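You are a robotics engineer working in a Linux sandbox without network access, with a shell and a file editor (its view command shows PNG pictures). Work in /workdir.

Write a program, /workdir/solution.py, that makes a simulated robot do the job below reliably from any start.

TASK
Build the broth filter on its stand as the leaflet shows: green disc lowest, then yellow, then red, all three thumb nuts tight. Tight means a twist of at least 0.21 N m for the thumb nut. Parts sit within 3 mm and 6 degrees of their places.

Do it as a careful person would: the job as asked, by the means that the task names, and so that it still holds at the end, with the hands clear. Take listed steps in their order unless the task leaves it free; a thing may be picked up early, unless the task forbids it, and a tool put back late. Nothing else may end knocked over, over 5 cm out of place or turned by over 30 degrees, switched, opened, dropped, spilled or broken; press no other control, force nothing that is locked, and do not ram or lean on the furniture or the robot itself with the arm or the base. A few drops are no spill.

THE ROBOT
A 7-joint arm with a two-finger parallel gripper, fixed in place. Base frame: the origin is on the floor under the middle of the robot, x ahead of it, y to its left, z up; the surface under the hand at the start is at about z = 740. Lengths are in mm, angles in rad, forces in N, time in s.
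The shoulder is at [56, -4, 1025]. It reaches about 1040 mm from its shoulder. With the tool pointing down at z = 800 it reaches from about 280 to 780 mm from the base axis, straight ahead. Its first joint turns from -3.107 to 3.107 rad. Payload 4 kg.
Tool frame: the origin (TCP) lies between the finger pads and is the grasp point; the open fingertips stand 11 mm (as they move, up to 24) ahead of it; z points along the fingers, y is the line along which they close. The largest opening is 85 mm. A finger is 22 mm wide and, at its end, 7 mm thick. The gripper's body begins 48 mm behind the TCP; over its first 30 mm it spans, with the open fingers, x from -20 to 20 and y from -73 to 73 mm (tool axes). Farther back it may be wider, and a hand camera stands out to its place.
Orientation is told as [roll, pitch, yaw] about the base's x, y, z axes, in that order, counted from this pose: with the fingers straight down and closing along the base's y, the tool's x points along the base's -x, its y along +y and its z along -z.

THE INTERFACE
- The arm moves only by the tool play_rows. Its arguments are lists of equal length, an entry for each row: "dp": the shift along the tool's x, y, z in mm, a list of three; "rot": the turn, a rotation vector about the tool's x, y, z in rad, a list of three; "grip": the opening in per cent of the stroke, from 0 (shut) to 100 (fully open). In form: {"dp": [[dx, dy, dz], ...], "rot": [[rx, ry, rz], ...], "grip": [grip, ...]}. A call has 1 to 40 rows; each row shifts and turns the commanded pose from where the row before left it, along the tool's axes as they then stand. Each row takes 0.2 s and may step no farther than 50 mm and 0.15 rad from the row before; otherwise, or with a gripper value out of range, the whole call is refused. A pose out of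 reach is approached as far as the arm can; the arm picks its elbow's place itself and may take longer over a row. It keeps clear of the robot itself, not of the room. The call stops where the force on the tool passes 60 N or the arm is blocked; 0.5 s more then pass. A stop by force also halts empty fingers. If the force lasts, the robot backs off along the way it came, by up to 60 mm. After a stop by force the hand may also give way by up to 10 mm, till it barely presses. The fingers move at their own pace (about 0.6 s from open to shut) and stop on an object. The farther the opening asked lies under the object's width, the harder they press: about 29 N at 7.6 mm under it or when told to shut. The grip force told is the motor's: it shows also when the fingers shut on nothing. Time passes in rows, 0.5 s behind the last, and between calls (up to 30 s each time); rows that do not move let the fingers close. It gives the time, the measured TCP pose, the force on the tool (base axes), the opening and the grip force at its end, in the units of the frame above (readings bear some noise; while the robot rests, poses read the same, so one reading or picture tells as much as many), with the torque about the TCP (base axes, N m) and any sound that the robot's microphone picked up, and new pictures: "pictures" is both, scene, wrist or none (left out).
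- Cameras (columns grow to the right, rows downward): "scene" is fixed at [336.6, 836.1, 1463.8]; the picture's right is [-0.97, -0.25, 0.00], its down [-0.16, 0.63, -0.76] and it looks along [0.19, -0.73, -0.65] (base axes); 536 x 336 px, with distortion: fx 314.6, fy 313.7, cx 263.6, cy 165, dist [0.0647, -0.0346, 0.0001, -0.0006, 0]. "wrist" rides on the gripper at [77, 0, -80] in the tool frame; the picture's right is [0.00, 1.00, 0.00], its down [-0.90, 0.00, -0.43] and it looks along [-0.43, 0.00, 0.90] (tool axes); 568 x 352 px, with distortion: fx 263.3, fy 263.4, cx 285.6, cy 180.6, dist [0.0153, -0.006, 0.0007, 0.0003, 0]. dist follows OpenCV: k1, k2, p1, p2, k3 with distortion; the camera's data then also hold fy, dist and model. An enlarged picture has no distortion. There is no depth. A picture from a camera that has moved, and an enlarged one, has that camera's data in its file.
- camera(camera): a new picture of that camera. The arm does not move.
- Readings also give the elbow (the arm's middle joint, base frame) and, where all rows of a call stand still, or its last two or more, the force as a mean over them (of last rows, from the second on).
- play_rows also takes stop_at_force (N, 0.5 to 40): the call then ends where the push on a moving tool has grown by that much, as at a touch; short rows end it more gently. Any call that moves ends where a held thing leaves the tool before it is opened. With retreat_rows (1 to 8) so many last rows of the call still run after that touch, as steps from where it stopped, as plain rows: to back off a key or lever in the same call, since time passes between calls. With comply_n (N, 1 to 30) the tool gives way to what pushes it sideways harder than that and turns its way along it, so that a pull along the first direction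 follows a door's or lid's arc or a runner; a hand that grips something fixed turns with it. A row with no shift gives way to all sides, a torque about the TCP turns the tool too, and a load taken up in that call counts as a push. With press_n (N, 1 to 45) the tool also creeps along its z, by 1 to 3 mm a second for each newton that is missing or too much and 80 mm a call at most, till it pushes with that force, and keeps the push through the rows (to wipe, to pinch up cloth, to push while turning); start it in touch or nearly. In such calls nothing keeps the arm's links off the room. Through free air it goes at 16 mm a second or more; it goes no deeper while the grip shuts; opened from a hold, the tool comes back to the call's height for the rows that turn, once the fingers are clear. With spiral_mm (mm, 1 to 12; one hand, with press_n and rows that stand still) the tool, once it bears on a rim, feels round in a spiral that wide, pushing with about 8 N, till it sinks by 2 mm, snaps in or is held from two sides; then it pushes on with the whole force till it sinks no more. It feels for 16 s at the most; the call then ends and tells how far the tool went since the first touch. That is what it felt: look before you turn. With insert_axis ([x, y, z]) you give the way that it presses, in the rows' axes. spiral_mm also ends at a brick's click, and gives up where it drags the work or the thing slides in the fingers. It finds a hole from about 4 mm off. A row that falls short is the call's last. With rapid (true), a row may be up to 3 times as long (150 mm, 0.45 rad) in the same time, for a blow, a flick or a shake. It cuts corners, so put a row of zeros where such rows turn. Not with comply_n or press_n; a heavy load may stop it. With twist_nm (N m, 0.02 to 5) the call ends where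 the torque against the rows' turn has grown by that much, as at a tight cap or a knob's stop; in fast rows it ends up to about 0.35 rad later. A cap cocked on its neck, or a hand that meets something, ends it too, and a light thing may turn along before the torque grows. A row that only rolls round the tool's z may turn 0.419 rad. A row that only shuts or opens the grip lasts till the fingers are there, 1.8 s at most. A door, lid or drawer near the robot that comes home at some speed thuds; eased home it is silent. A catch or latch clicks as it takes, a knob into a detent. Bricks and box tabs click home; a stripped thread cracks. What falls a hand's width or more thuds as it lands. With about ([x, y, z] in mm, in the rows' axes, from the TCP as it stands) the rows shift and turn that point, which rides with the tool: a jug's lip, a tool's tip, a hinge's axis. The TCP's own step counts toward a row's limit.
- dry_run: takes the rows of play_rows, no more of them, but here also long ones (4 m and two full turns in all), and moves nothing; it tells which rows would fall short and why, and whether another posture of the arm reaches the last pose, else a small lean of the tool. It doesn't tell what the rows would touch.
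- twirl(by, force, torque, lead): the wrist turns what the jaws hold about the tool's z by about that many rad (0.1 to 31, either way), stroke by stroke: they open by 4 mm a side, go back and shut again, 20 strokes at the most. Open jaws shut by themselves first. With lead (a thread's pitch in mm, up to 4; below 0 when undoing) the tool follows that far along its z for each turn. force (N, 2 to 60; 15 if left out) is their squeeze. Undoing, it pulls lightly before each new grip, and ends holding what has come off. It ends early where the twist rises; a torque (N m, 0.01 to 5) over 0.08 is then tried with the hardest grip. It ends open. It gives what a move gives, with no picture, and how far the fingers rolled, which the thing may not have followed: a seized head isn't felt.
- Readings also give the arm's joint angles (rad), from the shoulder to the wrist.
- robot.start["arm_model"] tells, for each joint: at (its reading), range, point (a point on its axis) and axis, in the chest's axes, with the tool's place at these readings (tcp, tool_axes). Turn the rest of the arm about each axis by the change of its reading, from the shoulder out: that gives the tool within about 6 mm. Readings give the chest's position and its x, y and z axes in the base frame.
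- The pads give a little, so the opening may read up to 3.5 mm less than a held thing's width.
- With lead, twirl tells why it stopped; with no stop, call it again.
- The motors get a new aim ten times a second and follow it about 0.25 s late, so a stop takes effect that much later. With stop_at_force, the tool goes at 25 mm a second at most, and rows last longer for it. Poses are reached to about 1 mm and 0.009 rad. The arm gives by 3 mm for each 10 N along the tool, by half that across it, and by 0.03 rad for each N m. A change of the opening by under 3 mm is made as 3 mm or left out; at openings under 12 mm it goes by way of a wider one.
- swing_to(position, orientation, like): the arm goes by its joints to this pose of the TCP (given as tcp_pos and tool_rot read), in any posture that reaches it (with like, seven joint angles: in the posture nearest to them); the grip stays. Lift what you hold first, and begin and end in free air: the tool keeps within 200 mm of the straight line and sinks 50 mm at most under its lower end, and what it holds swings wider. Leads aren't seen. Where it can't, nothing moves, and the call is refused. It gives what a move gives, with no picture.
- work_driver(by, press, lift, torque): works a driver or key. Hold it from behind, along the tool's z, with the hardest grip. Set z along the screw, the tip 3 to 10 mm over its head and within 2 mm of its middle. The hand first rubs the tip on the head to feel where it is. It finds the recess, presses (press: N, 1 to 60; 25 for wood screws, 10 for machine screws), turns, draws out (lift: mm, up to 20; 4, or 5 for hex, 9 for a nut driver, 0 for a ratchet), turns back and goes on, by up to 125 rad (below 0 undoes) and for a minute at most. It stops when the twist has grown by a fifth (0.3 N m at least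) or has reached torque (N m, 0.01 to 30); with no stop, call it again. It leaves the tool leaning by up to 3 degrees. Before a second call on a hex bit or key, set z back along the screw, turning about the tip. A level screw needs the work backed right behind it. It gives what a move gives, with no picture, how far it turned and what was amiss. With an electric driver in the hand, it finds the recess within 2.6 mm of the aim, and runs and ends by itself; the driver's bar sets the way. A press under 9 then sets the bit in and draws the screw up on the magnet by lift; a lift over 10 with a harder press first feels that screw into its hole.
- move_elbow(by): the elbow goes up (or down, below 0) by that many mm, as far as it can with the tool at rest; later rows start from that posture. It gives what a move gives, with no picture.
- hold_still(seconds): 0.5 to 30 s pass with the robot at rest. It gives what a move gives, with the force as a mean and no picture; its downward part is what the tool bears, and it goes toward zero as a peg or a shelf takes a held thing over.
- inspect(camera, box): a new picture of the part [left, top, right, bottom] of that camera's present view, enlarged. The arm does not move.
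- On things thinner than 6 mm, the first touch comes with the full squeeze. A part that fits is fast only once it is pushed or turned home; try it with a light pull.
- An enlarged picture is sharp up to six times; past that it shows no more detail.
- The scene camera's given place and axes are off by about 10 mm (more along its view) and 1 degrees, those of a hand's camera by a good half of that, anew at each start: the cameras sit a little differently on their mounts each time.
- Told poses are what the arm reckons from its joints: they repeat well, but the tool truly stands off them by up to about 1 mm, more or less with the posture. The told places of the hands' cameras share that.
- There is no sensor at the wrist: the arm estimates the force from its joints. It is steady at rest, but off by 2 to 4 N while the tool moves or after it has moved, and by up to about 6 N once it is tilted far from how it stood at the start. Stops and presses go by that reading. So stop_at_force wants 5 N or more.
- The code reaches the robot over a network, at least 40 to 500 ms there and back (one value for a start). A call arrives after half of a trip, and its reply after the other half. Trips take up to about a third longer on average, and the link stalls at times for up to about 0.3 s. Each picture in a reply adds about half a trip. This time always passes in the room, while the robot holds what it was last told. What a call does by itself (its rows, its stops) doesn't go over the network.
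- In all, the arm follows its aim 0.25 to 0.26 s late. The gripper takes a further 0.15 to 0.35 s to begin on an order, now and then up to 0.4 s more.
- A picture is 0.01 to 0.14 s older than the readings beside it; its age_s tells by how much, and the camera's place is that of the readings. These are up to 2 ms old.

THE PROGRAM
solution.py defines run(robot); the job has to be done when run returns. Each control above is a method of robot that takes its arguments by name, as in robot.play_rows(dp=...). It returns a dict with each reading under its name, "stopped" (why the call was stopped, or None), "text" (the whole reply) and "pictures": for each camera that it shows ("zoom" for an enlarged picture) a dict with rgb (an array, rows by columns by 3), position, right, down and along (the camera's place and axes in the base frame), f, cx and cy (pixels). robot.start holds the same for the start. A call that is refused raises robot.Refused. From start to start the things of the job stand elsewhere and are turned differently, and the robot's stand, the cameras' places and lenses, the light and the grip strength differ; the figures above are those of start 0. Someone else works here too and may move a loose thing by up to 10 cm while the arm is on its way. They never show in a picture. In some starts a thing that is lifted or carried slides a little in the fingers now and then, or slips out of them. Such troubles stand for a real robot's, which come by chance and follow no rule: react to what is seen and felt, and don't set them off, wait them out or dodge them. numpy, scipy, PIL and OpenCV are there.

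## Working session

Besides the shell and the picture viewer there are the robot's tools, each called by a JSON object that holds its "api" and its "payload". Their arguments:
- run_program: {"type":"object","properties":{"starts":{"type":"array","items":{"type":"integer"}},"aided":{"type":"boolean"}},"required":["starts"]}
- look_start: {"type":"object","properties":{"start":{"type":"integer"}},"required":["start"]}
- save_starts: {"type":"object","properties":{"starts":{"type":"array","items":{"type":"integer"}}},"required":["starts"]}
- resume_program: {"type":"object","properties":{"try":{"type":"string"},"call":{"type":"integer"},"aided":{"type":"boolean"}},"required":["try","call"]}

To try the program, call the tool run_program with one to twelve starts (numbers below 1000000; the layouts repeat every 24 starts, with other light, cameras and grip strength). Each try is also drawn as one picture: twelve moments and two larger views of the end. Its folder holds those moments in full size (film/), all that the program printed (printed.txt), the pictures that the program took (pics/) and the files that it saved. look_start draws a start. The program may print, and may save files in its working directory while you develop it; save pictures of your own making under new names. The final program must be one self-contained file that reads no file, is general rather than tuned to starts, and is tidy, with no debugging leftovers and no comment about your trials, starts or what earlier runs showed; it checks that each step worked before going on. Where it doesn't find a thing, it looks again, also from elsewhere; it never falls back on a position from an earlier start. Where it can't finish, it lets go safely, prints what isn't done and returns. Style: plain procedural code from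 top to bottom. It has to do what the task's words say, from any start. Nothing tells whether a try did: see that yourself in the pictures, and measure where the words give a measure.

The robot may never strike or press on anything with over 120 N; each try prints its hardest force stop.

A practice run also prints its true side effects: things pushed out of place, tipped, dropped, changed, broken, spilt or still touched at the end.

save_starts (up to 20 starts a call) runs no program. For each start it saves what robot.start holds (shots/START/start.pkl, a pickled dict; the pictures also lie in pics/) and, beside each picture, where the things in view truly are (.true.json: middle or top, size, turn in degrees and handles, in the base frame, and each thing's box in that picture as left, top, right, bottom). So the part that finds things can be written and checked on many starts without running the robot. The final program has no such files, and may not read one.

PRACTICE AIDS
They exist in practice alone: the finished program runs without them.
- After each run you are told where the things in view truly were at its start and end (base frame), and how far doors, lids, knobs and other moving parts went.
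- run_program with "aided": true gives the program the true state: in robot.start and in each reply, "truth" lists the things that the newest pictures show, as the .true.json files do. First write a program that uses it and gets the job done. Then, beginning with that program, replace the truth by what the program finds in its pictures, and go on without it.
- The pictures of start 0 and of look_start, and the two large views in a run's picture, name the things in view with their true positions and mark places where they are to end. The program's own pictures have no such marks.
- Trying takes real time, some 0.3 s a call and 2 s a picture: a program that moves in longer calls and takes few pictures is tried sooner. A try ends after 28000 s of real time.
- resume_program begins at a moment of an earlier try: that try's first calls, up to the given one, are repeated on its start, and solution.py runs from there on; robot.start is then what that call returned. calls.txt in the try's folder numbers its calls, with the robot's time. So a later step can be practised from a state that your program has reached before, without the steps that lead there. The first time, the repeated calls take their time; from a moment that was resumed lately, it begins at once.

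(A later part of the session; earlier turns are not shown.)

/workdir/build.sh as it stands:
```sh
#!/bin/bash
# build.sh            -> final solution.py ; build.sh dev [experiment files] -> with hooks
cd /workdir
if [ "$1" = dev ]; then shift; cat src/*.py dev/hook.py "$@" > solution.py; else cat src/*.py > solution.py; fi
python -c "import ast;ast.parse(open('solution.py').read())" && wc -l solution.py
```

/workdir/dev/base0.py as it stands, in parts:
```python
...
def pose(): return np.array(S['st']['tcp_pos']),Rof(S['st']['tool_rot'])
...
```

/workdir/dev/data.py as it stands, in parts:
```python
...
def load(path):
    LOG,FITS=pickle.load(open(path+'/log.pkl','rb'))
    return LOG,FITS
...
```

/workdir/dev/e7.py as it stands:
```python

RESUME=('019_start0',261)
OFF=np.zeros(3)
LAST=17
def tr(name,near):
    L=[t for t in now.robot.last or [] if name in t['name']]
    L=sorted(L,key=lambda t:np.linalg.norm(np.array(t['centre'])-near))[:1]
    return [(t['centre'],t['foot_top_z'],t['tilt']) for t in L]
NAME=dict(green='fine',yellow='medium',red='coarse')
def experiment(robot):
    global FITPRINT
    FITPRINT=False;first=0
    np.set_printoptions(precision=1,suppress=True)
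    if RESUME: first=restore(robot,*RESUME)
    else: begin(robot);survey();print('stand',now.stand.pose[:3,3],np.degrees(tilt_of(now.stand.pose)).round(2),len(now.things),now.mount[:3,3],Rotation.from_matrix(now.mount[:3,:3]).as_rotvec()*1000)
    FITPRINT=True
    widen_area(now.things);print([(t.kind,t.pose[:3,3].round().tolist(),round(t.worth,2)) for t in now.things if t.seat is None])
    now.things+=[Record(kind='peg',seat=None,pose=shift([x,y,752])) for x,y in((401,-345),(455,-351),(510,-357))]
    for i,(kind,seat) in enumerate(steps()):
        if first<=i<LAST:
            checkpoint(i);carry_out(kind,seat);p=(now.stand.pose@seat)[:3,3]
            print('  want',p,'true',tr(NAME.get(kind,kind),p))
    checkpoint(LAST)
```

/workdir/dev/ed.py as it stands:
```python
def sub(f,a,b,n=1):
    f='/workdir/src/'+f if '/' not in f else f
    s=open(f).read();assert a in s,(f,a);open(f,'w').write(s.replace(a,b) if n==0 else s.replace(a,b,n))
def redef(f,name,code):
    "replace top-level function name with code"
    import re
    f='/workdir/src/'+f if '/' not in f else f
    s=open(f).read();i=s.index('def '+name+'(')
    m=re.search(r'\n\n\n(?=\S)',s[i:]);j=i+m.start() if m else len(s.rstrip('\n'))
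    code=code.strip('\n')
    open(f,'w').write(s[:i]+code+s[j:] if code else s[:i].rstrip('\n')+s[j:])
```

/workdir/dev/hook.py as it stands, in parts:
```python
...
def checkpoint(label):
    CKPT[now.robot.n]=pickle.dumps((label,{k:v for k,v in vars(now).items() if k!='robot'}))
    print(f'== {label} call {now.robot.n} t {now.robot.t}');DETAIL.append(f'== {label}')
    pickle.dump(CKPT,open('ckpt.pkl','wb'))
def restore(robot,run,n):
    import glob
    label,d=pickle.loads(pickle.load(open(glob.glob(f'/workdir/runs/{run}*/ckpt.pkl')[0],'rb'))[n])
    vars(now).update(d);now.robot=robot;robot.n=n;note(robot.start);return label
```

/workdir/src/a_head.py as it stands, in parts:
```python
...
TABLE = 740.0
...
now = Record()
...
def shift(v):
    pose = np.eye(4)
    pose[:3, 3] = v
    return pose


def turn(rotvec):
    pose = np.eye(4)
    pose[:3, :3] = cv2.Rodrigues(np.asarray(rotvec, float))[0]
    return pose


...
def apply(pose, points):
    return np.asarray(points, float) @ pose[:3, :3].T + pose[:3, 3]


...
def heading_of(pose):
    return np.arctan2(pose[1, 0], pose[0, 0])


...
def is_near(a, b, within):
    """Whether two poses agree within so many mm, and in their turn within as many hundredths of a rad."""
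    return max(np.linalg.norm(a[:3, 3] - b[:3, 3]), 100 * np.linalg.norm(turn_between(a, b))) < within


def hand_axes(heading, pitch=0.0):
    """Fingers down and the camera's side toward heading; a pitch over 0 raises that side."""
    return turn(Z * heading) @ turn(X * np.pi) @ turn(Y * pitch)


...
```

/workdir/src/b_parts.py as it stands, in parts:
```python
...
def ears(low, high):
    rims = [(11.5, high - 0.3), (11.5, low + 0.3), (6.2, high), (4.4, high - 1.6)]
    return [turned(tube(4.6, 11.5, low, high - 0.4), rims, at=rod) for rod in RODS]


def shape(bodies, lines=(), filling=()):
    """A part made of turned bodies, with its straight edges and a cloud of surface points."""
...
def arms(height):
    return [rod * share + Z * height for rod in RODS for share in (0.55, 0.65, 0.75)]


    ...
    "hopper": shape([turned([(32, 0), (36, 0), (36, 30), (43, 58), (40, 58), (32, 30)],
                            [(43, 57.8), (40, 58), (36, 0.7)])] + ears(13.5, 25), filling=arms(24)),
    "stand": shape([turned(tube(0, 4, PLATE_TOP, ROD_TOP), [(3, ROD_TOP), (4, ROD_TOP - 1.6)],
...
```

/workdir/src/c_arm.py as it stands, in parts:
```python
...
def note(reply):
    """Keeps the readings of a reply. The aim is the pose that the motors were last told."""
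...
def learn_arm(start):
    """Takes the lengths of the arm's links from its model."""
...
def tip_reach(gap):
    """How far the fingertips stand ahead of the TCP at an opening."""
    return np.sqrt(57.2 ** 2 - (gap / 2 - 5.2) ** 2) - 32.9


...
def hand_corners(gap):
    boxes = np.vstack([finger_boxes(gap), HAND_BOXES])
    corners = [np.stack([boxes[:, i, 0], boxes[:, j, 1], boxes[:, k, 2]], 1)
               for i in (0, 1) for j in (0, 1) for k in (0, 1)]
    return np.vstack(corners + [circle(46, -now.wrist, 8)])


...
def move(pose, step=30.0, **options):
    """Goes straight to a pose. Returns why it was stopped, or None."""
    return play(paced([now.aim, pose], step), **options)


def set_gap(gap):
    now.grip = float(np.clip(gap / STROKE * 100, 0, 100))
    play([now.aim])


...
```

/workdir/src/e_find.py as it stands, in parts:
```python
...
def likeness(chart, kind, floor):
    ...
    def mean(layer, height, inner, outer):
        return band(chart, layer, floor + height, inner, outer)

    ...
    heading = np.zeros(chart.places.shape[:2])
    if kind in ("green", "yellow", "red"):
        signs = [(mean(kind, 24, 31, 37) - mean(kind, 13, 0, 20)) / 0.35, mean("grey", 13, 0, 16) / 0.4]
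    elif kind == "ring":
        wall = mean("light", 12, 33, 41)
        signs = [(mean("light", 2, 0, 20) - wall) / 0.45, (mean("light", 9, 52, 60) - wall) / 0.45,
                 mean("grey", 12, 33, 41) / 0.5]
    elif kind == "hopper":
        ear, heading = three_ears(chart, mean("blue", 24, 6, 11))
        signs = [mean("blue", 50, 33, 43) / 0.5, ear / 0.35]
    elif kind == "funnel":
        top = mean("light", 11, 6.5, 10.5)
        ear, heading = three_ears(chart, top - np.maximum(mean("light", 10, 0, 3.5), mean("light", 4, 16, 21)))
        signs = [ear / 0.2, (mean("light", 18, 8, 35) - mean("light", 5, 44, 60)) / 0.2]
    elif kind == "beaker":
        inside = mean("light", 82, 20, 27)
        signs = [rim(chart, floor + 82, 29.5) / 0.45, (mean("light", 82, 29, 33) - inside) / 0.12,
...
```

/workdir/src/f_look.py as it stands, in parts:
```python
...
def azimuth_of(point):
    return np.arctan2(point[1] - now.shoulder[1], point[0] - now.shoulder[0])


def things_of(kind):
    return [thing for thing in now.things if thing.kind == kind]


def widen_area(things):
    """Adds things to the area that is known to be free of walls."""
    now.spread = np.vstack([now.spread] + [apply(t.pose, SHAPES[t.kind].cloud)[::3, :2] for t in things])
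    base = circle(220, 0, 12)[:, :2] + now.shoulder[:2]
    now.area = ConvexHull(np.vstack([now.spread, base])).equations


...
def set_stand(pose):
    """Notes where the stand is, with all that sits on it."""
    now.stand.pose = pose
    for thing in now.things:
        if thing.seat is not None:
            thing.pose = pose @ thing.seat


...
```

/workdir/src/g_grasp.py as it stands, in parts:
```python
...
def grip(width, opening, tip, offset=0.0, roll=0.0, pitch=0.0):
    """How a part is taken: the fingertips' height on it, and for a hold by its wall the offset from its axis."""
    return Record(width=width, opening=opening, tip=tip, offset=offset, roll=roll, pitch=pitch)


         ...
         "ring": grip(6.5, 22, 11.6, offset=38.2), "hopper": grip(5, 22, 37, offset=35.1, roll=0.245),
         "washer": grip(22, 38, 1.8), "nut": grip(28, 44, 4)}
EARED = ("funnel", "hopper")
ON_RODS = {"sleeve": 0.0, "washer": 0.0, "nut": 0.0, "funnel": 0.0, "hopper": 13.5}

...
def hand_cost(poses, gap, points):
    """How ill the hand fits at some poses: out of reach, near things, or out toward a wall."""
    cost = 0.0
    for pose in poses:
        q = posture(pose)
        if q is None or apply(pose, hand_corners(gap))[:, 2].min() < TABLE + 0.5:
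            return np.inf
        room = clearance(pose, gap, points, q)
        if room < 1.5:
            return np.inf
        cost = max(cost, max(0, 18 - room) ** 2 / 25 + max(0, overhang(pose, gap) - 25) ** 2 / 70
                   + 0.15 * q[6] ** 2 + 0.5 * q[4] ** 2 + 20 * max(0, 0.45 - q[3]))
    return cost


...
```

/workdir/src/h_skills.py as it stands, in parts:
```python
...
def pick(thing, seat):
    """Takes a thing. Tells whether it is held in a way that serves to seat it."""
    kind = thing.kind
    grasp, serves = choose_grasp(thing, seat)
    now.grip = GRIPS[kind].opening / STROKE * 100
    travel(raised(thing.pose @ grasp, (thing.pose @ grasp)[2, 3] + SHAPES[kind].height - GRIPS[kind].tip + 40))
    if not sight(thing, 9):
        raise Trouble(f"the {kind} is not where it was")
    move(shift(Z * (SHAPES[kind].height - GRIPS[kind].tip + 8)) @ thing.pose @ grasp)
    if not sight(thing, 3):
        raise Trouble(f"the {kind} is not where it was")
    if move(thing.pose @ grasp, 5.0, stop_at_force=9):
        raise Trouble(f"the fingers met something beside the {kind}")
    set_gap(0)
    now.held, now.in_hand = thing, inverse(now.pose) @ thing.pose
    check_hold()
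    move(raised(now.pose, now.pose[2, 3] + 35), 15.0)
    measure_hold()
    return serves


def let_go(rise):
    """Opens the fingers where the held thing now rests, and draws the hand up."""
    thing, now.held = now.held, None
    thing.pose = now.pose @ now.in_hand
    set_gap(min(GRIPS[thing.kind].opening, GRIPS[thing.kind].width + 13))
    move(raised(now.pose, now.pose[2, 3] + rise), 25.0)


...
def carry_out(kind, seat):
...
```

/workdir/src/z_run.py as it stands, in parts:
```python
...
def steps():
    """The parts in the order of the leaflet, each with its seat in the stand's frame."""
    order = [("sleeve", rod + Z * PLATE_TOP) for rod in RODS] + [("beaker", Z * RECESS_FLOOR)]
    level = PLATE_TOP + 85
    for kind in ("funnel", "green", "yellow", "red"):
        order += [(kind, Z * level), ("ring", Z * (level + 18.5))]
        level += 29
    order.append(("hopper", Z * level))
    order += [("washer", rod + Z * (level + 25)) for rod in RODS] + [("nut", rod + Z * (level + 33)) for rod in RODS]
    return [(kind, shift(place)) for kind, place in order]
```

{"api": "resume_program", "payload": {"try": "019_start0", "call": 261, "aided": true}}

```text
start 0: the program ran to its end; ended at 489 s after 18 calls; force stops 0; side effects: none; picture: runs/021_start0/film.png
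truly, at the start (base frame, mm): filter stand middle [581.0, 57.0, 874.0], turned -178.0 degrees; steel beaker middle [401.0, 19.0, 781.0], turned 17.0 degrees; funnel plate middle [416.0, -136.0, 753.0], turned -86.0 degrees; seal ring middle [370.0, 211.0, 749.0], turned 172.0 degrees; fine filter disc middle [498.0, 454.0, 753.0], turned -90.0 degrees; seal ring middle [510.0, 344.0, 749.0], turned -98.0 degrees; medium filter disc middle [486.0, 243.0, 753.0], turned -90.0 degrees; seal ring middle [394.0, 429.0, 749.0], turned -101.0 degrees; coarse filter disc middle [644.0, 214.0, 753.0], turned -175.0 degrees; seal ring middle [666.0, 464.0, 749.0], turned -105.0 degrees; filter hopper middle [611.0, -128.0, 769.0], turned -87.0 degrees; long sleeve middle [401.0, -345.0, 794.0], turned -96.0 degrees; thick washer middle [516.0, -463.0, 744.0], turned 78.0 degrees; long sleeve middle [455.0, -351.0, 794.0], turned -96.0 degrees; thick washer middle [392.0, -419.0, 744.0], turned -171.0 degrees; long sleeve middle [510.0, -357.0, 794.0], turned -96.0 degrees
truly, at the end (base frame, mm): filter stand middle [581.0, 56.0, 874.0], turned -178.0 degrees; steel beaker middle [581.0, 71.0, 799.0], turned -10.0 degrees; funnel plate middle [597.0, 82.0, 862.0], turned -58.0 degrees; seal ring middle [582.0, 72.0, 876.0], turned 106.0 degrees; fine filter disc middle [582.0, 72.0, 891.0], turned -77.0 degrees; seal ring middle [582.0, 71.0, 934.0], turned -95.0 degrees; medium filter disc middle [583.0, 72.0, 920.0], turned -147.0 degrees; seal ring middle [583.0, 72.0, 905.0], turned -119.0 degrees; coarse filter disc middle [582.0, 71.0, 948.0], turned 148.0 degrees; seal ring middle [581.0, 72.0, 963.0], turned -13.0 degrees; filter hopper middle [597.0, 82.0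, 993.0], turned -58.0 degrees; long sleeve middle [583.0, -5.0, 806.0], turned 83.0 degrees; long sleeve middle [644.0, 112.0, 806.0], turned -84.0 degrees; thick washer middle [583.0, -4.0, 990.0], turned 44.0 degrees; long sleeve middle [513.0, 107.0, 806.0], turned -83.0 degrees; thumb nut middle [336.0, -256.0, 748.0], turned -101.0 degrees
[('block', [460.0, -305.0, 740.0], np.float32(1.27)), ('stand', [579.0, 71.0, 740.0], np.float32(0.57)), ('nut', [336.0, -258.0, 740.0], np.float32(0.83)), ('nut', [440.0, -286.0, 752.0], np.float32(0.54)), ('nut', [66.0, 477.0, 740.0], np.float32(0.4)), ('washer', [393.0, -420.0, 740.0], np.float32(0.54))]
== 13 call 261 t 462.4
washer entry -9.1 False [-1.6 -0.9 -0.2] 21.4
washer height -3.2 False [-2.2 -2.   1.9] 21.4
  seated [-0.1  0.3  0.2] 0.3 0.24
  want [583.7  -4.4 990.1] true [([583.0, -4.0, 990.0], [986.0, 994.0], 0)]
== 14 call 279 t 488.7
ValueError('min() iterable argument is empty') ['run:1316', 'experiment:1350', 'carry_out:1232']
cpu 3 calls 19
```

```bash
cd /workdir && python - <<'E'
exec(open('/workdir/dev/ed.py').read())
sub('b_parts.py','ears(13.5, 25), filling=arms(24)','ears(11, 22), filling=arms(21)')
sub('g_grasp.py','"hopper": 13.5','"hopper": 11.0')
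sub('z_run.py','(level + 25)','(level + 21.3)');sub('z_run.py','(level + 33)','(level + 29.3)');sub('z_run.py','level + 18.5','level + 18.3')
sub('e_find.py','mean("blue", 24, 6, 11)','mean("blue", 22, 6, 11)')
E
sed -n '/^def tr/,/^NAME/p' dev/e7.py >> dev/hook.py
cat > dev/e9.py <<'E'
OFF=np.zeros(3)
def experiment(robot):
    np.set_printoptions(precision=1,suppress=True)
    restore(robot,'021_start0',279)
    w=[t for t in things_of('washer') if t.seat is not None][0]
    w.seat[2,3]=246.3;set_stand(now.stand.pose)
    carry_out(*steps()[16])
E
./build.sh dev dev/e9.py
```

```text
1341 solution.py
```

{"api": "resume_program", "payload": {"try": "021_start0", "call": 279, "aided": true}}

```text
start 0: the program ran to its end; ended at 765 s after 22 calls; force stops 0; side effects: bf hopper is still touched; picture: runs/022_start0/film.png
truly, at the start (base frame, mm): filter stand middle [581.0, 57.0, 874.0], turned -178.0 degrees; steel beaker middle [401.0, 19.0, 781.0], turned 17.0 degrees; funnel plate middle [416.0, -136.0, 753.0], turned -86.0 degrees; seal ring middle [370.0, 211.0, 749.0], turned 172.0 degrees; fine filter disc middle [498.0, 454.0, 753.0], turned -90.0 degrees; seal ring middle [510.0, 344.0, 749.0], turned -98.0 degrees; medium filter disc middle [486.0, 243.0, 753.0], turned -90.0 degrees; seal ring middle [394.0, 429.0, 749.0], turned -101.0 degrees; coarse filter disc middle [644.0, 214.0, 753.0], turned -175.0 degrees; seal ring middle [666.0, 464.0, 749.0], turned -105.0 degrees; filter hopper middle [611.0, -128.0, 769.0], turned -87.0 degrees; long sleeve middle [401.0, -345.0, 794.0], turned -96.0 degrees; thick washer middle [516.0, -463.0, 744.0], turned 78.0 degrees; long sleeve middle [455.0, -351.0, 794.0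], turned -96.0 degrees; thick washer middle [392.0, -419.0, 744.0], turned -171.0 degrees; long sleeve middle [510.0, -357.0, 794.0], turned -96.0 degrees
truly, at the end (base frame, mm): filter stand middle [581.0, 56.0, 874.0], turned -178.0 degrees; steel beaker middle [581.0, 70.0, 799.0], turned -10.0 degrees; funnel plate middle [597.0, 81.0, 862.0], turned -58.0 degrees; seal ring middle [582.0, 71.0, 876.0], turned 106.0 degrees; fine filter disc middle [582.0, 71.0, 891.0], turned -77.0 degrees; seal ring middle [581.0, 71.0, 934.0], turned -95.0 degrees; medium filter disc middle [582.0, 70.0, 920.0], turned -147.0 degrees; seal ring middle [582.0, 71.0, 905.0], turned -119.0 degrees; coarse filter disc middle [581.0, 71.0, 949.0], turned 148.0 degrees; seal ring middle [580.0, 72.0, 963.0], turned -14.0 degrees; filter hopper middle [597.0, 80.0, 996.0], turned -58.0 degrees; long sleeve middle [583.0, -5.0, 806.0], turned 83.0 degrees; long sleeve middle [644.0, 112.0, 806.0], turned -84.0 degrees; thick washer middle [583.0, -4.0, 988.0], turned 41.0 degrees; long sleeve middle [513.0, 107.0, 806.0], turned -84.0 degrees; thumb nut middle [583.0, -5.0, 1001.0], turned -55.0 degrees
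nut entry -4.1 False [-0.9 -0.6  2.5] 28.1
nut height 9.6 False [-0.9 -0.6  2.5] 28.1
before [ 583.4   -4.8 1032.8] [ 0.1  0.5  0.3  1.2 -0.2  1.5 -1.2] [ 0.8 -0.5 28.8]
['time_s: 569.4', 'tcp_pos: [584.1, -4.0, 1029.3]', 'tool_rot: [0.021, 0.016, -0.139]', 'contact_force: [-0.7, 0.7, 0.2]', 'mean force: [-0.99, 0.78, 0.44]', 'wrist_torque: [-0.05, -0.22, -0.23]', 'finger_gap: 42.2', 'grasp_force: 0.2', 'fingers rolled: 14.486', 'strokes: 6']
[]
['time_s: 642.0', 'tcp_pos: [583.1, -3.6, 1025.6]', 'tool_rot: [0.016, 0.01, -0.147]', 'contact_force: [-3.2, -0.1, 0.4]', 'mean force: [-3.23, -0.1, 0.46]', 'wrist_torque: [0.04, -0.49, -0.12]', 'finger_gap: 41.2', 'grasp_force: 0.0', 'fingers rolled: 15.708', 'strokes: 6']
[]
['time_s: 701.2', 'tcp_pos: [584.3, -4.3, 1023.3]', 'tool_rot: [0.009, 0.0, -0.15]', 'contact_force: [-2.6, -3.3, 1.1]', 'mean force: [-2.44, -2.33, -0.19]', 'wrist_torque: [0.21, -0.4, -0.15]', 'finger_gap: 40.9', 'grasp_force: 0.0', 'fingers rolled: 12.566', 'strokes: 5']
[]
   #300 t765.1 twirl n0 {'by': 31, 'force': 15, 'torque': 0.26, 'lead': 1.25} p[578.8, 27.7, 1031.3] F[-1.9, -2.3, 0.9] g5.9 q3=-0.058 mean force: [-2.18, 0.39, 1.35] | fingers rolled: 6.283 | strokes: 3 | stopped: the grip shut on nothing
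['time_s: 765.1', 'tcp_pos: [578.8, 27.7, 1031.3]', 'tool_rot: [-0.228, -0.014, 3.105]', 'contact_force: [-1.9, -2.3, 0.9]', 'mean force: [-2.18, 0.39, 1.35]', 'wrist_torque: [0.24, -0.37, -0.21]', 'finger_gap: 5.9', 'grasp_force: 27.5', 'fingers rolled: 6.283', 'strokes: 3', 'stopped: the grip shut on nothing']
[([583.0, -5.0, 1001.0], [993.0, 1009.0], 0)]
cpu 4 calls 23
```

```bash
cd /workdir && cut -c1-260 runs/022_start0/detail.txt | tail -22; python - <<'E'
exec(open('/workdir/dev/data.py').read())
LOG,F=load('/workdir/runs/022_start0')
for n,name,kw,rep,p in LOG:
    if name=='twirl': print(n,rep['joint angles'],{k:v for k,v in rep.items() if k not in('text','truth','elbow','chest position','chest axes','joint angles','tcp_pos','tool_rot','contact_force','wrist_torque')})
print([(n,name[:4]) for n,name,kw,rep,p in LOG if p])
E
```

```text
   fit#283 nut q0.38 e0.67 at [337.3, -255.6, 740.0] moved [0.3, -0.2, 0.0] turn [0.0, 0.0, 0.0]
   #284 t496.9 play_rows n5 {'stop_at_force': 9} p[336.6, -255.6, 767.3] F[-1.8, 0.1, 0.6] g44.6 q3=0.204 
   #285 t498.6 play_rows n1  p[336.7, -255.5, 767.5] F[-1.9, 0.2, 0.6] g28.1 q3=0.204 mean force: [-1.8, 0.25, 0.56]
   #286 t500.0 play_rows n4  p[336.8, -255.3, 802.4] F[-2.4, -0.2, -0.2] g28.1 q3=0.248 
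   fit#287 nut q0.31 e0.56 at [337.3, -255.6, 774.9] moved [-0.1, -0.2, -0.0] turn [0.0, -0.0, 0.0]
   fit#287 nut q0.37 e0.55 at [337.5, -255.9, 774.8] moved [0.2, -0.3, -0.1] turn [-0.9, -0.9, 0.0]
   fit#287 nut q0.39 e0.56 at [337.5, -256.0, 774.7] moved [0.0, -0.0, -0.1] turn [-0.3, -0.3, 0.0]
   #288 t504.2 play_rows n15  p[584.2, -4.2, 1060.1] F[-3.1, -0.2, 1.5] g28.1 q3=0.304 
   fit#289 nut q0.37 e0.51 at [584.2, -4.3, 1032.4] moved [0.2, 0.1, 0.0] turn [-0.0, 0.0, 0.0]
   fit#289 nut q0.37 e0.51 at [584.5, -4.9, 1033.2] moved [0.2, -0.1, -0.2] turn [-0.2, -0.4, -0.0]
   fit#289 nut q0.38 e0.51 at [584.5, -4.8, 1033.1] moved [0.0, 0.1, -0.1] turn [-0.0, -0.1, -0.0]
   fit#289 rods q0.50 e0.49 at [579.3, 70.7, 740.0] moved [0.2, -0.3, 0.0] turn [0.0, 0.0, 0.0]
   #290 t505.3 play_rows n1  p[583.7, -3.5, 1047.4] F[-3.7, -0.7, 0.8] g28.1 q3=0.3 
   fit#291 nut q0.17 e0.37 at [584.1, -3.9, 1020.4] moved [0.0, -0.0, -0.0] turn [-0.0, -0.0, 0.0]
   fit#291 nut q0.40 e0.49 at [583.9, -3.3, 1018.8] moved [0.0, 0.0, -0.2] turn [-0.1, -0.2, -0.0]
   fit#291 nut q0.42 e0.49 at [583.9, -3.2, 1018.6] moved [-0.0, 0.1, -0.1] turn [0.0, -0.0, -0.0]
   fit#291 rods q0.50 e0.60 at [578.8, 72.0, 740.0] moved [-0.1, 0.3, 0.0] turn [0.0, 0.0, 0.0]
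   #292 t506.4 play_rows n1  p[583.1, -3.8, 1041.0] F[-2.8, -0.7, 1.3] g28.1 q3=0.3 
   #293 t507.8 play_rows n4 {'stop_at_force': 8} p[583.4, -4.8, 1032.8] F[-0.9, -0.6, 2.5] g28.1 q3=0.3 
   #294 t569.4 twirl n0 {'by': 31, 'force': 15, 'torque': 0.26, 'lead': 1.25} p[584.1, -4.0, 1029.3] F[-0.7, 0.7, 0.2] g42.2 q3=0.724 mean force: [-0.99, 0.78, 0.44] | fingers rolled: 14.486 | strokes: 6
   #296 t642.0 twirl n0 {'by': 31, 'force': 15, 'torque': 0.26, 'lead': 1.25} p[583.1, -3.6, 1025.6] F[-3.2, -0.1, 0.4] g41.2 q3=0.728 mean force: [-3.23, -0.1, 0.46] | fingers rolled: 15.708 | strokes: 6
   #298 t701.2 twirl n0 {'by': 31, 'force': 15, 'torque': 0.26, 'lead': 1.25} p[584.3, -4.3, 1023.3] F[-2.6, -3.3, 1.1] g40.9 q3=0.733 mean force: [-2.44, -2.33, -0.19] | fingers rolled: 12.566 | strokes: 5
294 [0.358, 0.6, 0.724, 1.196, -0.403, 1.499, -2.971] {'stopped': None, 'time_s': 569.4, 'mean force': [-0.99, 0.78, 0.44], 'finger_gap': 42.2, 'grasp_force': 0.2, 'fingers rolled': 14.486, 'strokes': 6}
296 [0.368, 0.597, 0.728, 1.215, -0.4, 1.478, -2.979] {'stopped': None, 'time_s': 642.0, 'mean force': [-3.23, -0.1, 0.46], 'finger_gap': 41.2, 'grasp_force': 0.0, 'fingers rolled': 15.708, 'strokes': 6}
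298 [0.379, 0.593, 0.733, 1.23, -0.396, 1.457, -2.981] {'stopped': None, 'time_s': 701.2, 'mean force': [-2.44, -2.33, -0.19], 'finger_gap': 40.9, 'grasp_force': 0.0, 'fingers rolled': 12.566, 'strokes': 5}
300 [-0.115, 0.532, -0.058, 1.215, -0.201, 1.419, 0.061] {'stopped': 'the grip shut on nothing', 'time_s': 765.1, 'mean force': [-2.18, 0.39, 1.35], 'finger_gap': 5.9, 'grasp_force': 27.5, 'fingers rolled': 6.283, 'strokes': 3}
[(0, 'star'), (281, 'insp'), (283, 'insp'), (287, 'insp'), (289, 'insp'), (291, 'insp'), (295, 'came'), (297, 'came'), (299, 'came'), (301, 'came')]
```

```bash
cd /workdir && python dev/ov.py 022_start0 3 0.95 289:nut,rods 291:nut,rods 295 297 299 301; ls runs/022_start0/film; cat runs/022_start0/calls.txt | tail -9 | cut -c1-200
```

```text
00_462s.png
01_488s.png
02_488s.png
03_569s.png
04_569s.png
05_642s.png
06_642s.png
07_701s.png
08_701s.png
09_765s.png
10_765s.png
11_765s.png
293 507.8 s play_rows
294 569.4 s twirl
295 569.4 s camera
296 642.0 s twirl
297 642.0 s camera
298 701.2 s twirl
299 701.3 s camera
300 765.1 s twirl
301 765.1 s camera
```

View /tmp/m.png

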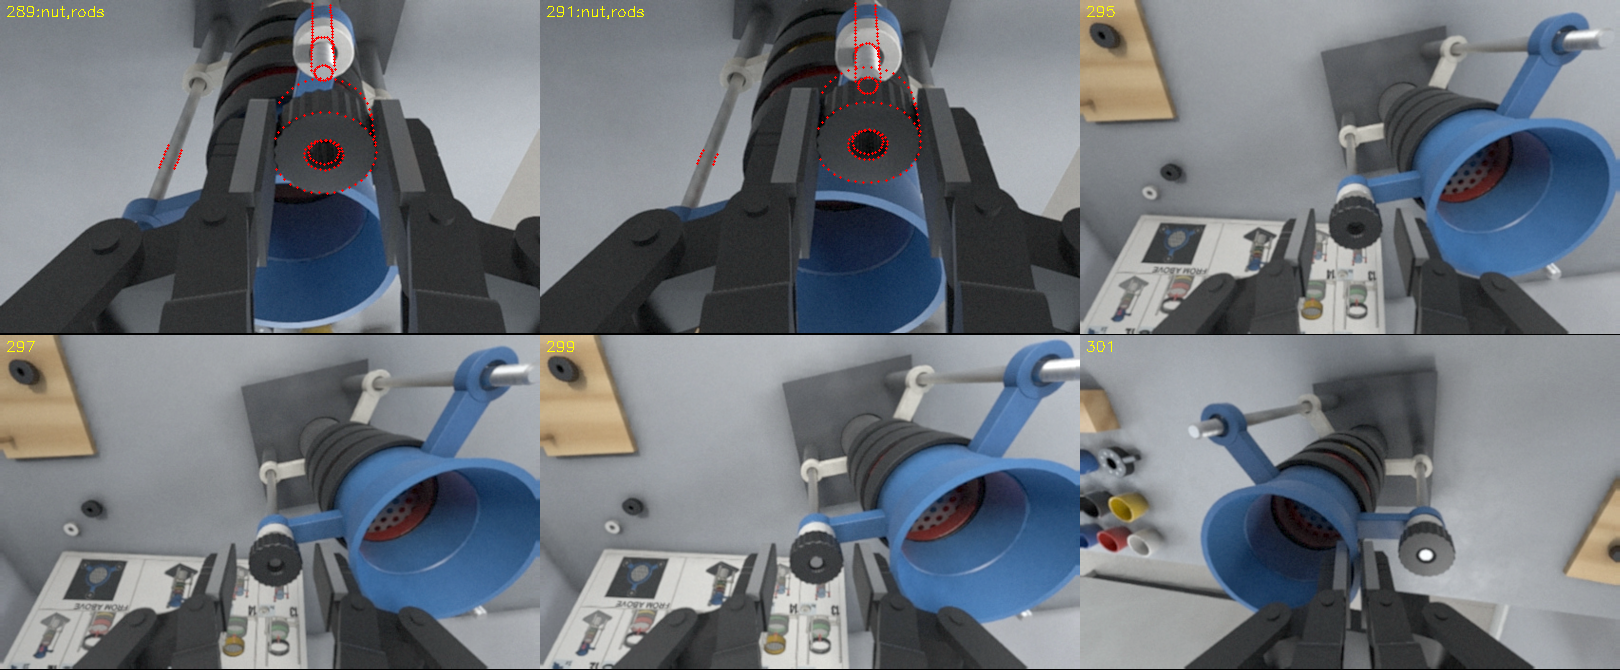

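```bash
cd /workdir
cat > dev/e9.py <<'E'
OFF=np.zeros(3)
def tq(r): return round(float(np.array(r['wrist_torque'])@now.pose[:3,2]),2)
def roll(angle,sink,rate=0.4,**o):
    n=int(np.ceil(abs(angle)/rate));a=now.pose
    r=note(now.robot.play_rows(dp=[[0,0,sink/n]]*n,rot=[[0,0,angle/n]]*n,grip=[now.grip]*n,**o))
    return r
def tighten(thing,seat):
    rod=now.stand.pose@shift(seat[:3,3]);h=(now.pose@now.in_hand)[2,3]-rod[2,3]
    print('nut h',round(h,1),now.joints)
    r=roll(min(4.5,2.6-now.joints[6]),0.9,twist_nm=0.15);print(' first',r['stopped'],tq(r),now.force)
    h-=0.9
    az=azimuth_of(rod[:3,3])
    def at(h,q7): return rod@shift(Z*(h+7+tip_reach(28)))@turn(-Z*heading_of(rod))@hand_axes(az-q7)
    for i in range(14):
        set_gap(34)
        back=-2.2-now.joints[6];roll(back,0)
        move(at(h,-2.2));set_gap(0);j=now.joints[6]
        r=roll(4.4,0.875,twist_nm=0.15)
        did=now.joints[6]-j
        h-=did*0.2
        print(f' s{i} h{h:.1f} did{did:.1f} tq{tq(r)} F{now.force} g{now.gap} q3={now.joints[2]:.2f}',(r['stopped'] or '')[:50])
        if h<0.5 or (r['stopped'] and h<3): break
    let_go(30);thing.seat=seat;set_stand(now.stand.pose)
    now.robot.camera(camera='wrist');print(tr('nut',now.pose[:3,3]),tr('hopper',now.pose[:3,3]))
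def experiment(robot):
    np.set_printoptions(precision=1,suppress=True)
    restore(robot,'021_start0',279)
    w=[t for t in things_of('washer') if t.seat is not None][0]
    w.seat[2,3]=246.3;set_stand(now.stand.pose)
    now.things=[t for t in now.things if not(t.kind=='nut' and t.pose[0,3]<100)]
    now.things+=[Record(kind=k,seat=None,pose=shift([x,y,740])) for k,x,y in(('washer',516,-463),('washer',662,-351),('nut',630,-297))]
    now.spread=now.spread[now.spread[:,0]>200];widen_area(now.things)
    for i in range(14,17): checkpoint(i);carry_out(*steps()[i])
    checkpoint(17)
E
./build.sh dev dev/e9.py
```

```text
1368 solution.py
```

{"api": "resume_program", "payload": {"try": "021_start0", "call": 279, "aided": true}}

```text
start 0: the program ran to its end; ended at 500 s after 5 calls; force stops 0; side effects: none; picture: runs/023_start0/film.png
truly, at the start (base frame, mm): filter stand middle [581.0, 57.0, 874.0], turned -178.0 degrees; steel beaker middle [401.0, 19.0, 781.0], turned 17.0 degrees; funnel plate middle [416.0, -136.0, 753.0], turned -86.0 degrees; seal ring middle [370.0, 211.0, 749.0], turned 172.0 degrees; fine filter disc middle [498.0, 454.0, 753.0], turned -90.0 degrees; seal ring middle [510.0, 344.0, 749.0], turned -98.0 degrees; medium filter disc middle [486.0, 243.0, 753.0], turned -90.0 degrees; seal ring middle [394.0, 429.0, 749.0], turned -101.0 degrees; coarse filter disc middle [644.0, 214.0, 753.0], turned -175.0 degrees; seal ring middle [666.0, 464.0, 749.0], turned -105.0 degrees; filter hopper middle [611.0, -128.0, 769.0], turned -87.0 degrees; long sleeve middle [401.0, -345.0, 794.0], turned -96.0 degrees; thick washer middle [516.0, -463.0, 744.0], turned 78.0 degrees; long sleeve middle [455.0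, -351.0, 794.0], turned -96.0 degrees; thick washer middle [392.0, -419.0, 744.0], turned -171.0 degrees; long sleeve middle [510.0, -357.0, 794.0], turned -96.0 degrees
truly, at the end (base frame, mm): filter stand middle [581.0, 56.0, 874.0], turned -178.0 degrees; steel beaker middle [581.0, 71.0, 799.0], turned -10.0 degrees; funnel plate middle [597.0, 82.0, 862.0], turned -58.0 degrees; seal ring middle [582.0, 72.0, 876.0], turned 106.0 degrees; fine filter disc middle [582.0, 72.0, 891.0], turned -77.0 degrees; seal ring middle [582.0, 71.0, 934.0], turned -95.0 degrees; medium filter disc middle [583.0, 72.0, 920.0], turned -147.0 degrees; seal ring middle [583.0, 72.0, 905.0], turned -119.0 degrees; coarse filter disc middle [582.0, 71.0, 948.0], turned 148.0 degrees; seal ring middle [581.0, 72.0, 963.0], turned -13.0 degrees; filter hopper middle [597.0, 82.0, 993.0], turned -58.0 degrees; thick washer middle [516.0, -463.0, 744.0], turned 78.0 degrees; long sleeve middle [644.0, 112.0, 806.0], turned -84.0 degrees; long sleeve middle [513.0, 107.0, 806.0], turned -83.0 degrees; thumb nut middle [336.0, -256.0, 748.0], turned -101.0 degrees; thumb nut middle [439.0, -285.0, 760.0], turned -134.0 degrees
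== 14 call 279 t 488.8
Trouble('the fingers met something beside the washer') ['run:1316', 'experiment:1367', 'carry_out:1233', 'pick:1133']
cpu 2 calls 6
```

```bash
cd /workdir && cut -c1-220 runs/023_start0/detail.txt; python dev/ov.py 023_start0 2 1.0 281:washer 283:washer; python - <<'E'
import cv2,numpy as np
a=cv2.imread('/tmp/m.png');f=cv2.imread('/workdir/runs/023_start0/film.png')[600:,:]
f=cv2.resize(f,(a.shape[1],int(f.shape[0]*a.shape[1]/f.shape[1])));cv2.imwrite('/tmp/m.png',np.vstack([a,f]))
E
```

```text
== 14
   #280 t496.9 play_rows n29  p[514.9, -457.8, 812.6] F[-2.2, 4.6, 2.9] g38.3 q3=-0.168 
   fit#281 washer q0.81 e0.77 at [517.7, -461.4, 740.0] moved [-0.1, 0.2, 0.0] turn [0.0, 0.0, 0.0]
   #282 t498.3 play_rows n3  p[515.8, -457.0, 780.9] F[-2.2, 4.1, 1.6] g38.3 q3=-0.148 
   fit#283 washer q0.83 e0.73 at [517.8, -461.3, 740.0] moved [0.1, 0.1, 0.0] turn [0.0, 0.0, 0.0]
   #284 t499.8 play_rows n4 {'stop_at_force': 9} p[516.0, -457.5, 775.7] F[-3.3, 2.8, -1.2] g38.3 q3=-0.147 stopped in row 3: the force on the tool changed by as much as was asked; the commanded pose now lies on the row'
```

View /tmp/m.png

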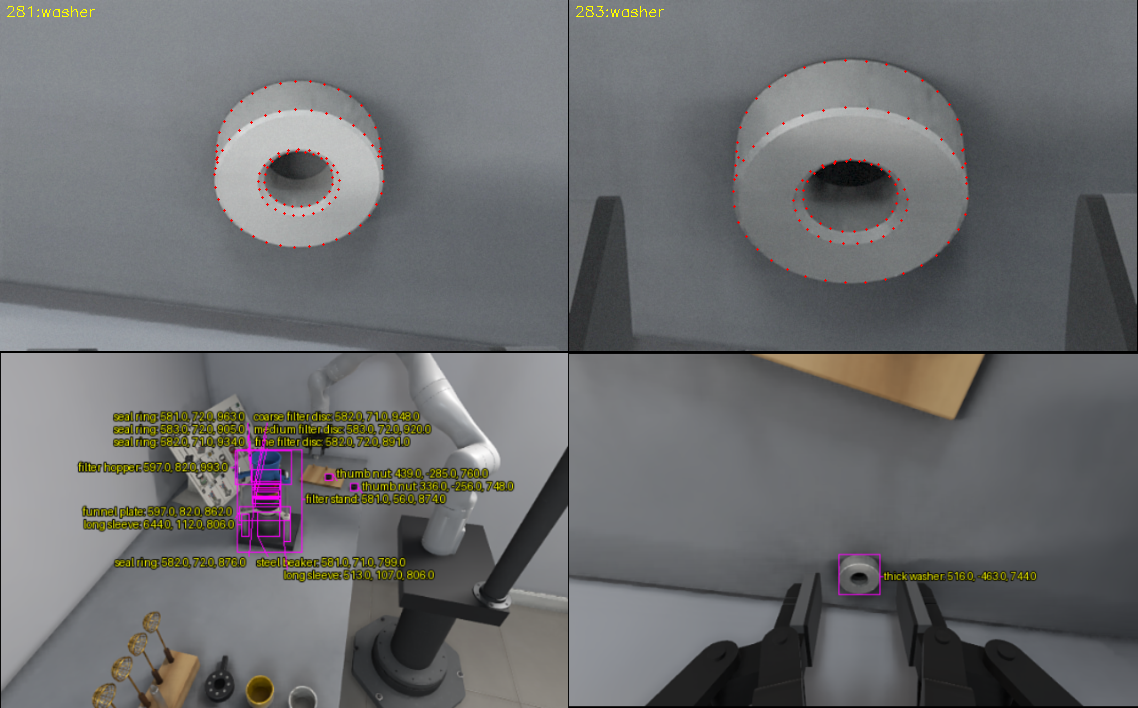

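```bash
cd /workdir && python - <<'E'
exec(open('/workdir/dev/data.py').read())
np.set_printoptions(precision=2,suppress=True)
LOG,F=load('/workdir/runs/023_start0')
for n,name,kw,rep,p in LOG:
    if name=='play_rows':
        note(rep);print(n,rep['joint angles'],rep['wrist_torque'],rep['contact_force'],'z',now.pose[:3,2],'x',now.pose[:3,0],'wrist',apply(now.pose,-Z*310),'low',apply(now.pose,hand_corners(38))[:,2].min(),np.array(kw['dp']).sum(0))
print(rep['text'][-400:])
E
```

```text
Traceback (most recent call last):
  File "<stdin>", line 6, in <module>
  File "src", line 243, in hand_corners
AttributeError: 'types.SimpleNamespace' object has no attribute 'wrist'
```

```bash
cd /workdir && cat >> dev/data.py <<'E'
learn_arm(pickle.load(open('/workdir/shots/0/start.pkl','rb')))
E
python - <<'E'
exec(open('/workdir/dev/data.py').read())
np.set_printoptions(precision=2,suppress=True)
LOG,F=load('/workdir/runs/023_start0')
for n,name,kw,rep,p in LOG:
    if name=='play_rows':
        note(rep);print(n,rep['joint angles'],rep['wrist_torque'],rep['contact_force'],'z',now.pose[:3,2],'x',now.pose[:3,0],'wrist',apply(now.pose,-Z*310),'low',apply(now.pose,hand_corners(38))[:,2].min().round(1),np.array(kw['dp']).sum(0))
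print(rep['text'][-330:])
E
```

```text
280 [-0.822, 0.939, -0.168, 1.166, 0.293, 0.946, 2.311] [-0.42, -0.37, -0.03] [-2.2, 4.6, 2.9] z [ 0.02 -0.15 -0.99] x [-0.17  0.97 -0.16] wrist [ 508.85 -409.97 1118.83] low 788.4 [-93.57 224.77 220.5 ]
282 [-0.813, 0.983, -0.148, 1.178, 0.283, 0.888, 2.309] [-0.27, -0.35, 0.05] [-2.2, 4.1, 1.6] z [ 0.02 -0.15 -0.99] x [-0.17  0.98 -0.15] wrist [ 509.65 -411.68 1087.51] low 756.8 [ 5.29  2.01 31.49]
284 [-0.813, 0.988, -0.147, 1.19, 0.286, 0.867, 2.311] [-0.29, -0.46, -0.04] [-3.3, 2.8, -1.2] z [ 0.02 -0.15 -0.99] x [-0.17  0.97 -0.15] wrist [ 508.34 -410.57 1082.03] low 751.6 [ 1.62  0.44 13.71]
 -258.9, 1257.0]
joints allow a turn about the tool's z of: [6.109, -1.047]
chest position: [0.0, 0.2, 1024.9]
chest axes: [[1.0, 0.0, 0.0], [0.0, 1.0, -0.0001], [0.0, 0.0001, 1.0]]
stopped in row 3: the force on the tool changed by as much as was asked; the commanded pose now lies on the row's line, as far along as the tool got
```

```bash
cd /workdir && python - <<'E'
exec(open('/workdir/dev/ed.py').read())
sub('c_arm.py','def set_gap(','''def feel_to(pose, force, step=5.0):
    """Goes gently to a pose. Tells whether it met something: the force reading is rough, so a touch has to repeat."""
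    touch = None
    for _ in range(5):
        stopped = move(pose, step, stop_at_force=force)
        if not stopped:
            return False
        if "force" not in stopped or (touch is not None and is_near(now.pose, touch, 1.3)):
            break
        touch = now.pose
    return True


def set_gap(''')
sub('h_skills.py','if move(thing.pose @ grasp, 5.0, stop_at_force=9):','if feel_to(thing.pose @ grasp, 9):')
E
./build.sh dev dev/e9.py
```

```text
1381 solution.py
```

{"api": "resume_program", "payload": {"try": "021_start0", "call": 279, "aided": true}}

```text
start 0: the program ran to its end; ended at 535 s after 26 calls; force stops 0; side effects: none; picture: runs/024_start0/film.png
truly, at the start (base frame, mm): filter stand middle [581.0, 57.0, 874.0], turned -178.0 degrees; steel beaker middle [401.0, 19.0, 781.0], turned 17.0 degrees; funnel plate middle [416.0, -136.0, 753.0], turned -86.0 degrees; seal ring middle [370.0, 211.0, 749.0], turned 172.0 degrees; fine filter disc middle [498.0, 454.0, 753.0], turned -90.0 degrees; seal ring middle [510.0, 344.0, 749.0], turned -98.0 degrees; medium filter disc middle [486.0, 243.0, 753.0], turned -90.0 degrees; seal ring middle [394.0, 429.0, 749.0], turned -101.0 degrees; coarse filter disc middle [644.0, 214.0, 753.0], turned -175.0 degrees; seal ring middle [666.0, 464.0, 749.0], turned -105.0 degrees; filter hopper middle [611.0, -128.0, 769.0], turned -87.0 degrees; long sleeve middle [401.0, -345.0, 794.0], turned -96.0 degrees; thick washer middle [516.0, -463.0, 744.0], turned 78.0 degrees; long sleeve middle [455.0, -351.0, 794.0], turned -96.0 degrees; thick washer middle [392.0, -419.0, 744.0], turned -171.0 degrees; long sleeve middle [510.0, -357.0, 794.0], turned -96.0 degrees
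truly, at the end (base frame, mm): filter stand middle [581.0, 56.0, 874.0], turned -178.0 degrees; steel beaker middle [581.0, 71.0, 799.0], turned -10.0 degrees; funnel plate middle [597.0, 82.0, 862.0], turned -58.0 degrees; seal ring middle [582.0, 72.0, 876.0], turned 106.0 degrees; fine filter disc middle [582.0, 72.0, 891.0], turned -77.0 degrees; seal ring middle [582.0, 71.0, 934.0], turned -95.0 degrees; medium filter disc middle [583.0, 71.0, 920.0], turned -147.0 degrees; seal ring middle [583.0, 72.0, 905.0], turned -119.0 degrees; coarse filter disc middle [582.0, 71.0, 948.0], turned 148.0 degrees; seal ring middle [581.0, 71.0, 963.0], turned -13.0 degrees; filter hopper middle [596.0, 81.0, 993.0], turned -58.0 degrees; thick washer middle [644.0, 112.0, 990.0], turned 51.0 degrees; long sleeve middle [644.0, 112.0, 806.0], turned -84.0 degrees; long sleeve middle [513.0, 107.0, 806.0], turned -83.0 degrees; thick washer middle [681.0, -334.0, 744.0], turned 84.0 degrees; thumb nut middle [336.0, -256.0, 748.0], turned -101.0 degrees
== 14 call 279 t 488.8
washer entry -8.4 False [-2.4  0.7  0.1] 20.5
washer height -2.2 False [-2.7 -0.3  4.4] 20.5
  seated [-0.4  0.2  0.6] 0.4 0.62
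== 15 call 297 t 517.4
   #305 t534.9 play_rows n4  p[657.9, -349.0, 791.7] F[-4.0, -0.7, 0.1] g0.0 q3=0.564 stopped in row 3: the held thing left the tool; the commanded pose is now the measured one
Trouble('the washer is not in the fingers') ['run:1329', 'experiment:1380', 'carry_out:1246', 'pick:1151', 'measure_hold:1123', 'check_hold:1118']
cpu 6 calls 27
```

```bash
cd /workdir && sed -n '/== 15/,$p' runs/024_start0/detail.txt | cut -c1-220; python - <<'E'
exec(open('/workdir/dev/data.py').read())
np.set_printoptions(precision=2,suppress=True)
LOG,F=load('/workdir/runs/024_start0')
for n,name,kw,rep,p in LOG:
    if name=='play_rows' and (n>300 or 284<n<288):
        note(rep);print(n,'lean',np.arccos(-now.pose[2,2]).round(2),'low',apply(now.pose,hand_corners(now.gap))[:,2].min().round(1),rep['grasp_force'],now.gap)
E
```

```text
== 15
   #298 t528.2 play_rows n40  p[608.1, -321.9, 991.5] F[-3.6, -0.6, 1.1] g38.3 q3=0.642 
   #299 t529.7 play_rows n5  p[658.6, -351.2, 813.6] F[-1.2, 0.1, 1.5] g38.3 q3=0.572 
   fit#300 washer q0.73 e0.75 at [660.7, -348.9, 740.0] moved [-0.0, 0.2, 0.0] turn [0.0, 0.0, 0.0]
   #301 t531.1 play_rows n3  p[657.9, -348.7, 780.8] F[-2.2, -0.4, 1.6] g38.3 q3=0.559 
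   fit#302 washer q0.81 e0.72 at [661.3, -349.2, 740.0] moved [0.1, 0.2, 0.0] turn [0.0, 0.0, 0.0]
   #303 t532.7 play_rows n4 {'stop_at_force': 9} p[658.3, -349.1, 767.2] F[-2.9, -1.9, 1.1] g38.3 q3=0.553 
   #304 t533.9 play_rows n1  p[658.2, -349.1, 767.3] F[-2.9, -1.9, 1.3] g22.1 q3=0.553 mean force: [-2.9, -1.85, 1.23]
285 lean 0.15 low 741.3 29.1 20.5
286 lean 0.14 low 772.3 28.8 20.5
301 lean 0.14 low 756.9 0.0 38.3
303 lean 0.14 low 743.3 0.1 38.3
304 lean 0.14 low 742.0 28.7 22.1
305 lean 0.14 low 766.3 23.5 0.0
```

```bash
cd /workdir && python - <<'E'
exec(open('/workdir/dev/ed.py').read())
sub('g_grasp.py','"washer": grip(22, 38, 1.8), "nut": grip(28, 44, 4)','"washer": grip(22, 33, 0.5), "nut": grip(28, 40, 6)')
sub('g_grasp.py','min() < TABLE + 0.5','min() < TABLE')
f='/workdir/dev/e9.py';s=open(f).read();i=s.index("    restore(robot")
open(f,'w').write(s[:i]+'''    restore(robot,'024_start0',297)
    for i in range(15,17): checkpoint(i);carry_out(*steps()[i])
    checkpoint(17)
''')
E
./build.sh dev dev/e9.py
```

```text
1376 solution.py
```

{"api": "resume_program", "payload": {"try": "024_start0", "call": 297, "aided": true}}

```text
start 0: the program ran to its end; ended at 657 s after 111 calls; force stops 0; side effects: none; picture: runs/025_start0/film.png
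truly, at the start (base frame, mm): filter stand middle [581.0, 57.0, 874.0], turned -178.0 degrees; steel beaker middle [401.0, 19.0, 781.0], turned 17.0 degrees; funnel plate middle [416.0, -136.0, 753.0], turned -86.0 degrees; seal ring middle [370.0, 211.0, 749.0], turned 172.0 degrees; fine filter disc middle [498.0, 454.0, 753.0], turned -90.0 degrees; seal ring middle [510.0, 344.0, 749.0], turned -98.0 degrees; medium filter disc middle [486.0, 243.0, 753.0], turned -90.0 degrees; seal ring middle [394.0, 429.0, 749.0], turned -101.0 degrees; coarse filter disc middle [644.0, 214.0, 753.0], turned -175.0 degrees; seal ring middle [666.0, 464.0, 749.0], turned -105.0 degrees; filter hopper middle [611.0, -128.0, 769.0], turned -87.0 degrees; long sleeve middle [401.0, -345.0, 794.0], turned -96.0 degrees; thick washer middle [516.0, -463.0, 744.0], turned 78.0 degrees; long sleeve middle [455.0, -351.0, 794.0], turned -96.0 degrees; thick washer middle [392.0, -419.0, 744.0], turned -171.0 degrees; long sleeve middle [510.0, -357.0, 794.0], turned -96.0 degrees
truly, at the end (base frame, mm): filter stand middle [581.0, 56.0, 874.0], turned -178.0 degrees; steel beaker middle [581.0, 70.0, 799.0], turned -10.0 degrees; funnel plate middle [597.0, 81.0, 862.0], turned -58.0 degrees; seal ring middle [582.0, 72.0, 876.0], turned 106.0 degrees; fine filter disc middle [582.0, 71.0, 891.0], turned -77.0 degrees; seal ring middle [582.0, 71.0, 934.0], turned -96.0 degrees; medium filter disc middle [583.0, 71.0, 920.0], turned -147.0 degrees; seal ring middle [583.0, 72.0, 905.0], turned -119.0 degrees; coarse filter disc middle [582.0, 71.0, 948.0], turned 148.0 degrees; seal ring middle [581.0, 71.0, 963.0], turned -13.0 degrees; filter hopper middle [596.0, 81.0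, 993.0], turned -58.0 degrees; long sleeve middle [583.0, -5.0, 806.0], turned 83.0 degrees; thick washer middle [644.0, 112.0, 990.0], turned 50.0 degrees; long sleeve middle [644.0, 112.0, 806.0], turned -84.0 degrees; thick washer middle [583.0, -5.0, 990.0], turned 44.0 degrees; long sleeve middle [513.0, 107.0, 806.0], turned -83.0 degrees
== 15 call 297 t 517.5
washer entry -8.0 False [-2.1  0.6  0.5] 22.1
washer height -2.3 False [-2.8 -0.3  0. ] 22.1
  seated [-0.4  0.2 -0. ] 0.4 0.24
== 16 call 318 t 554.0
nut entry -5.1 False [-1.4 -0.3  1.1] 28.1
nut height 8.6 False [-1.4 -0.3  1.1] 28.1
nut h 8.6 [ 0.1  0.5  0.2  1.2 -0.1  1.4 -1.3]
   #335 t579.4 play_rows n10 {'twist_nm': 0.15} p[583.4, -4.7, 1036.2] F[-3.3, -0.2, -0.5] g28.1 q3=0.939 stopped in row 3: the torque grew by the amount asked; the commanded pose is now the measured one
 first stopped in row 3: the torque grew by the amount asked; the commanded pose is now the measured one 0.13 [-3.3 -0.2 -0.5]
 s0 h7.7 did0.0 tq0.11 F[0.1 0.4 1.1] g28.1 q3=1.95 
 s1 h7.7 did0.0 tq0.21 F[4.7 2.9 4. ] g28.1 q3=1.95 
 s2 h7.7 did-0.0 tq0.07 F[2.7 2.4 2.5] g28.1 q3=1.97 
 s3 h7.7 did0.0 tq0.08 F[-2.3  0.   0.9] g28.1 q3=1.97 
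 s4 h7.7 did0.0 tq0.09 F[-2.2  0.   1. ] g28.1 q3=1.97 
 s5 h7.7 did0.0 tq0.09 F[-2.1  0.1  1. ] g28.1 q3=1.97 
 s6 h7.7 did0.0 tq0.09 F[-2.2  0.1  0.7] g28.1 q3=1.97 
 s7 h7.7 did0.0 tq0.08 F[-2.2  0.1  0.8] g28.1 q3=1.97 
 s8 h7.7 did0.0 tq0.07 F[-2.2  0.1  0.7] g28.1 q3=1.97 
 s9 h7.7 did0.0 tq0.08 F[-2.2  0.2  0.7] g28.1 q3=1.97 
 s10 h7.7 did0.0 tq0.08 F[-2.2  0.2  0.8] g28.1 q3=1.97 
 s11 h7.7 did0.0 tq0.14 F[-1.8 -0.6  1.6] g28.1 q3=1.97 
 s12 h7.7 did0.0 tq0.14 F[-1.6 -0.4  1.7] g28.1 q3=1.97 
 s13 h7.7 did0.0 tq0.09 F[0.  0.5 1.5] g28.1 q3=1.97 
[] [([596.0, 81.0, 993.0], [964.0, 1022.0], 0)]
== 17 call 408 t 656.6
cpu 7 calls 112
```

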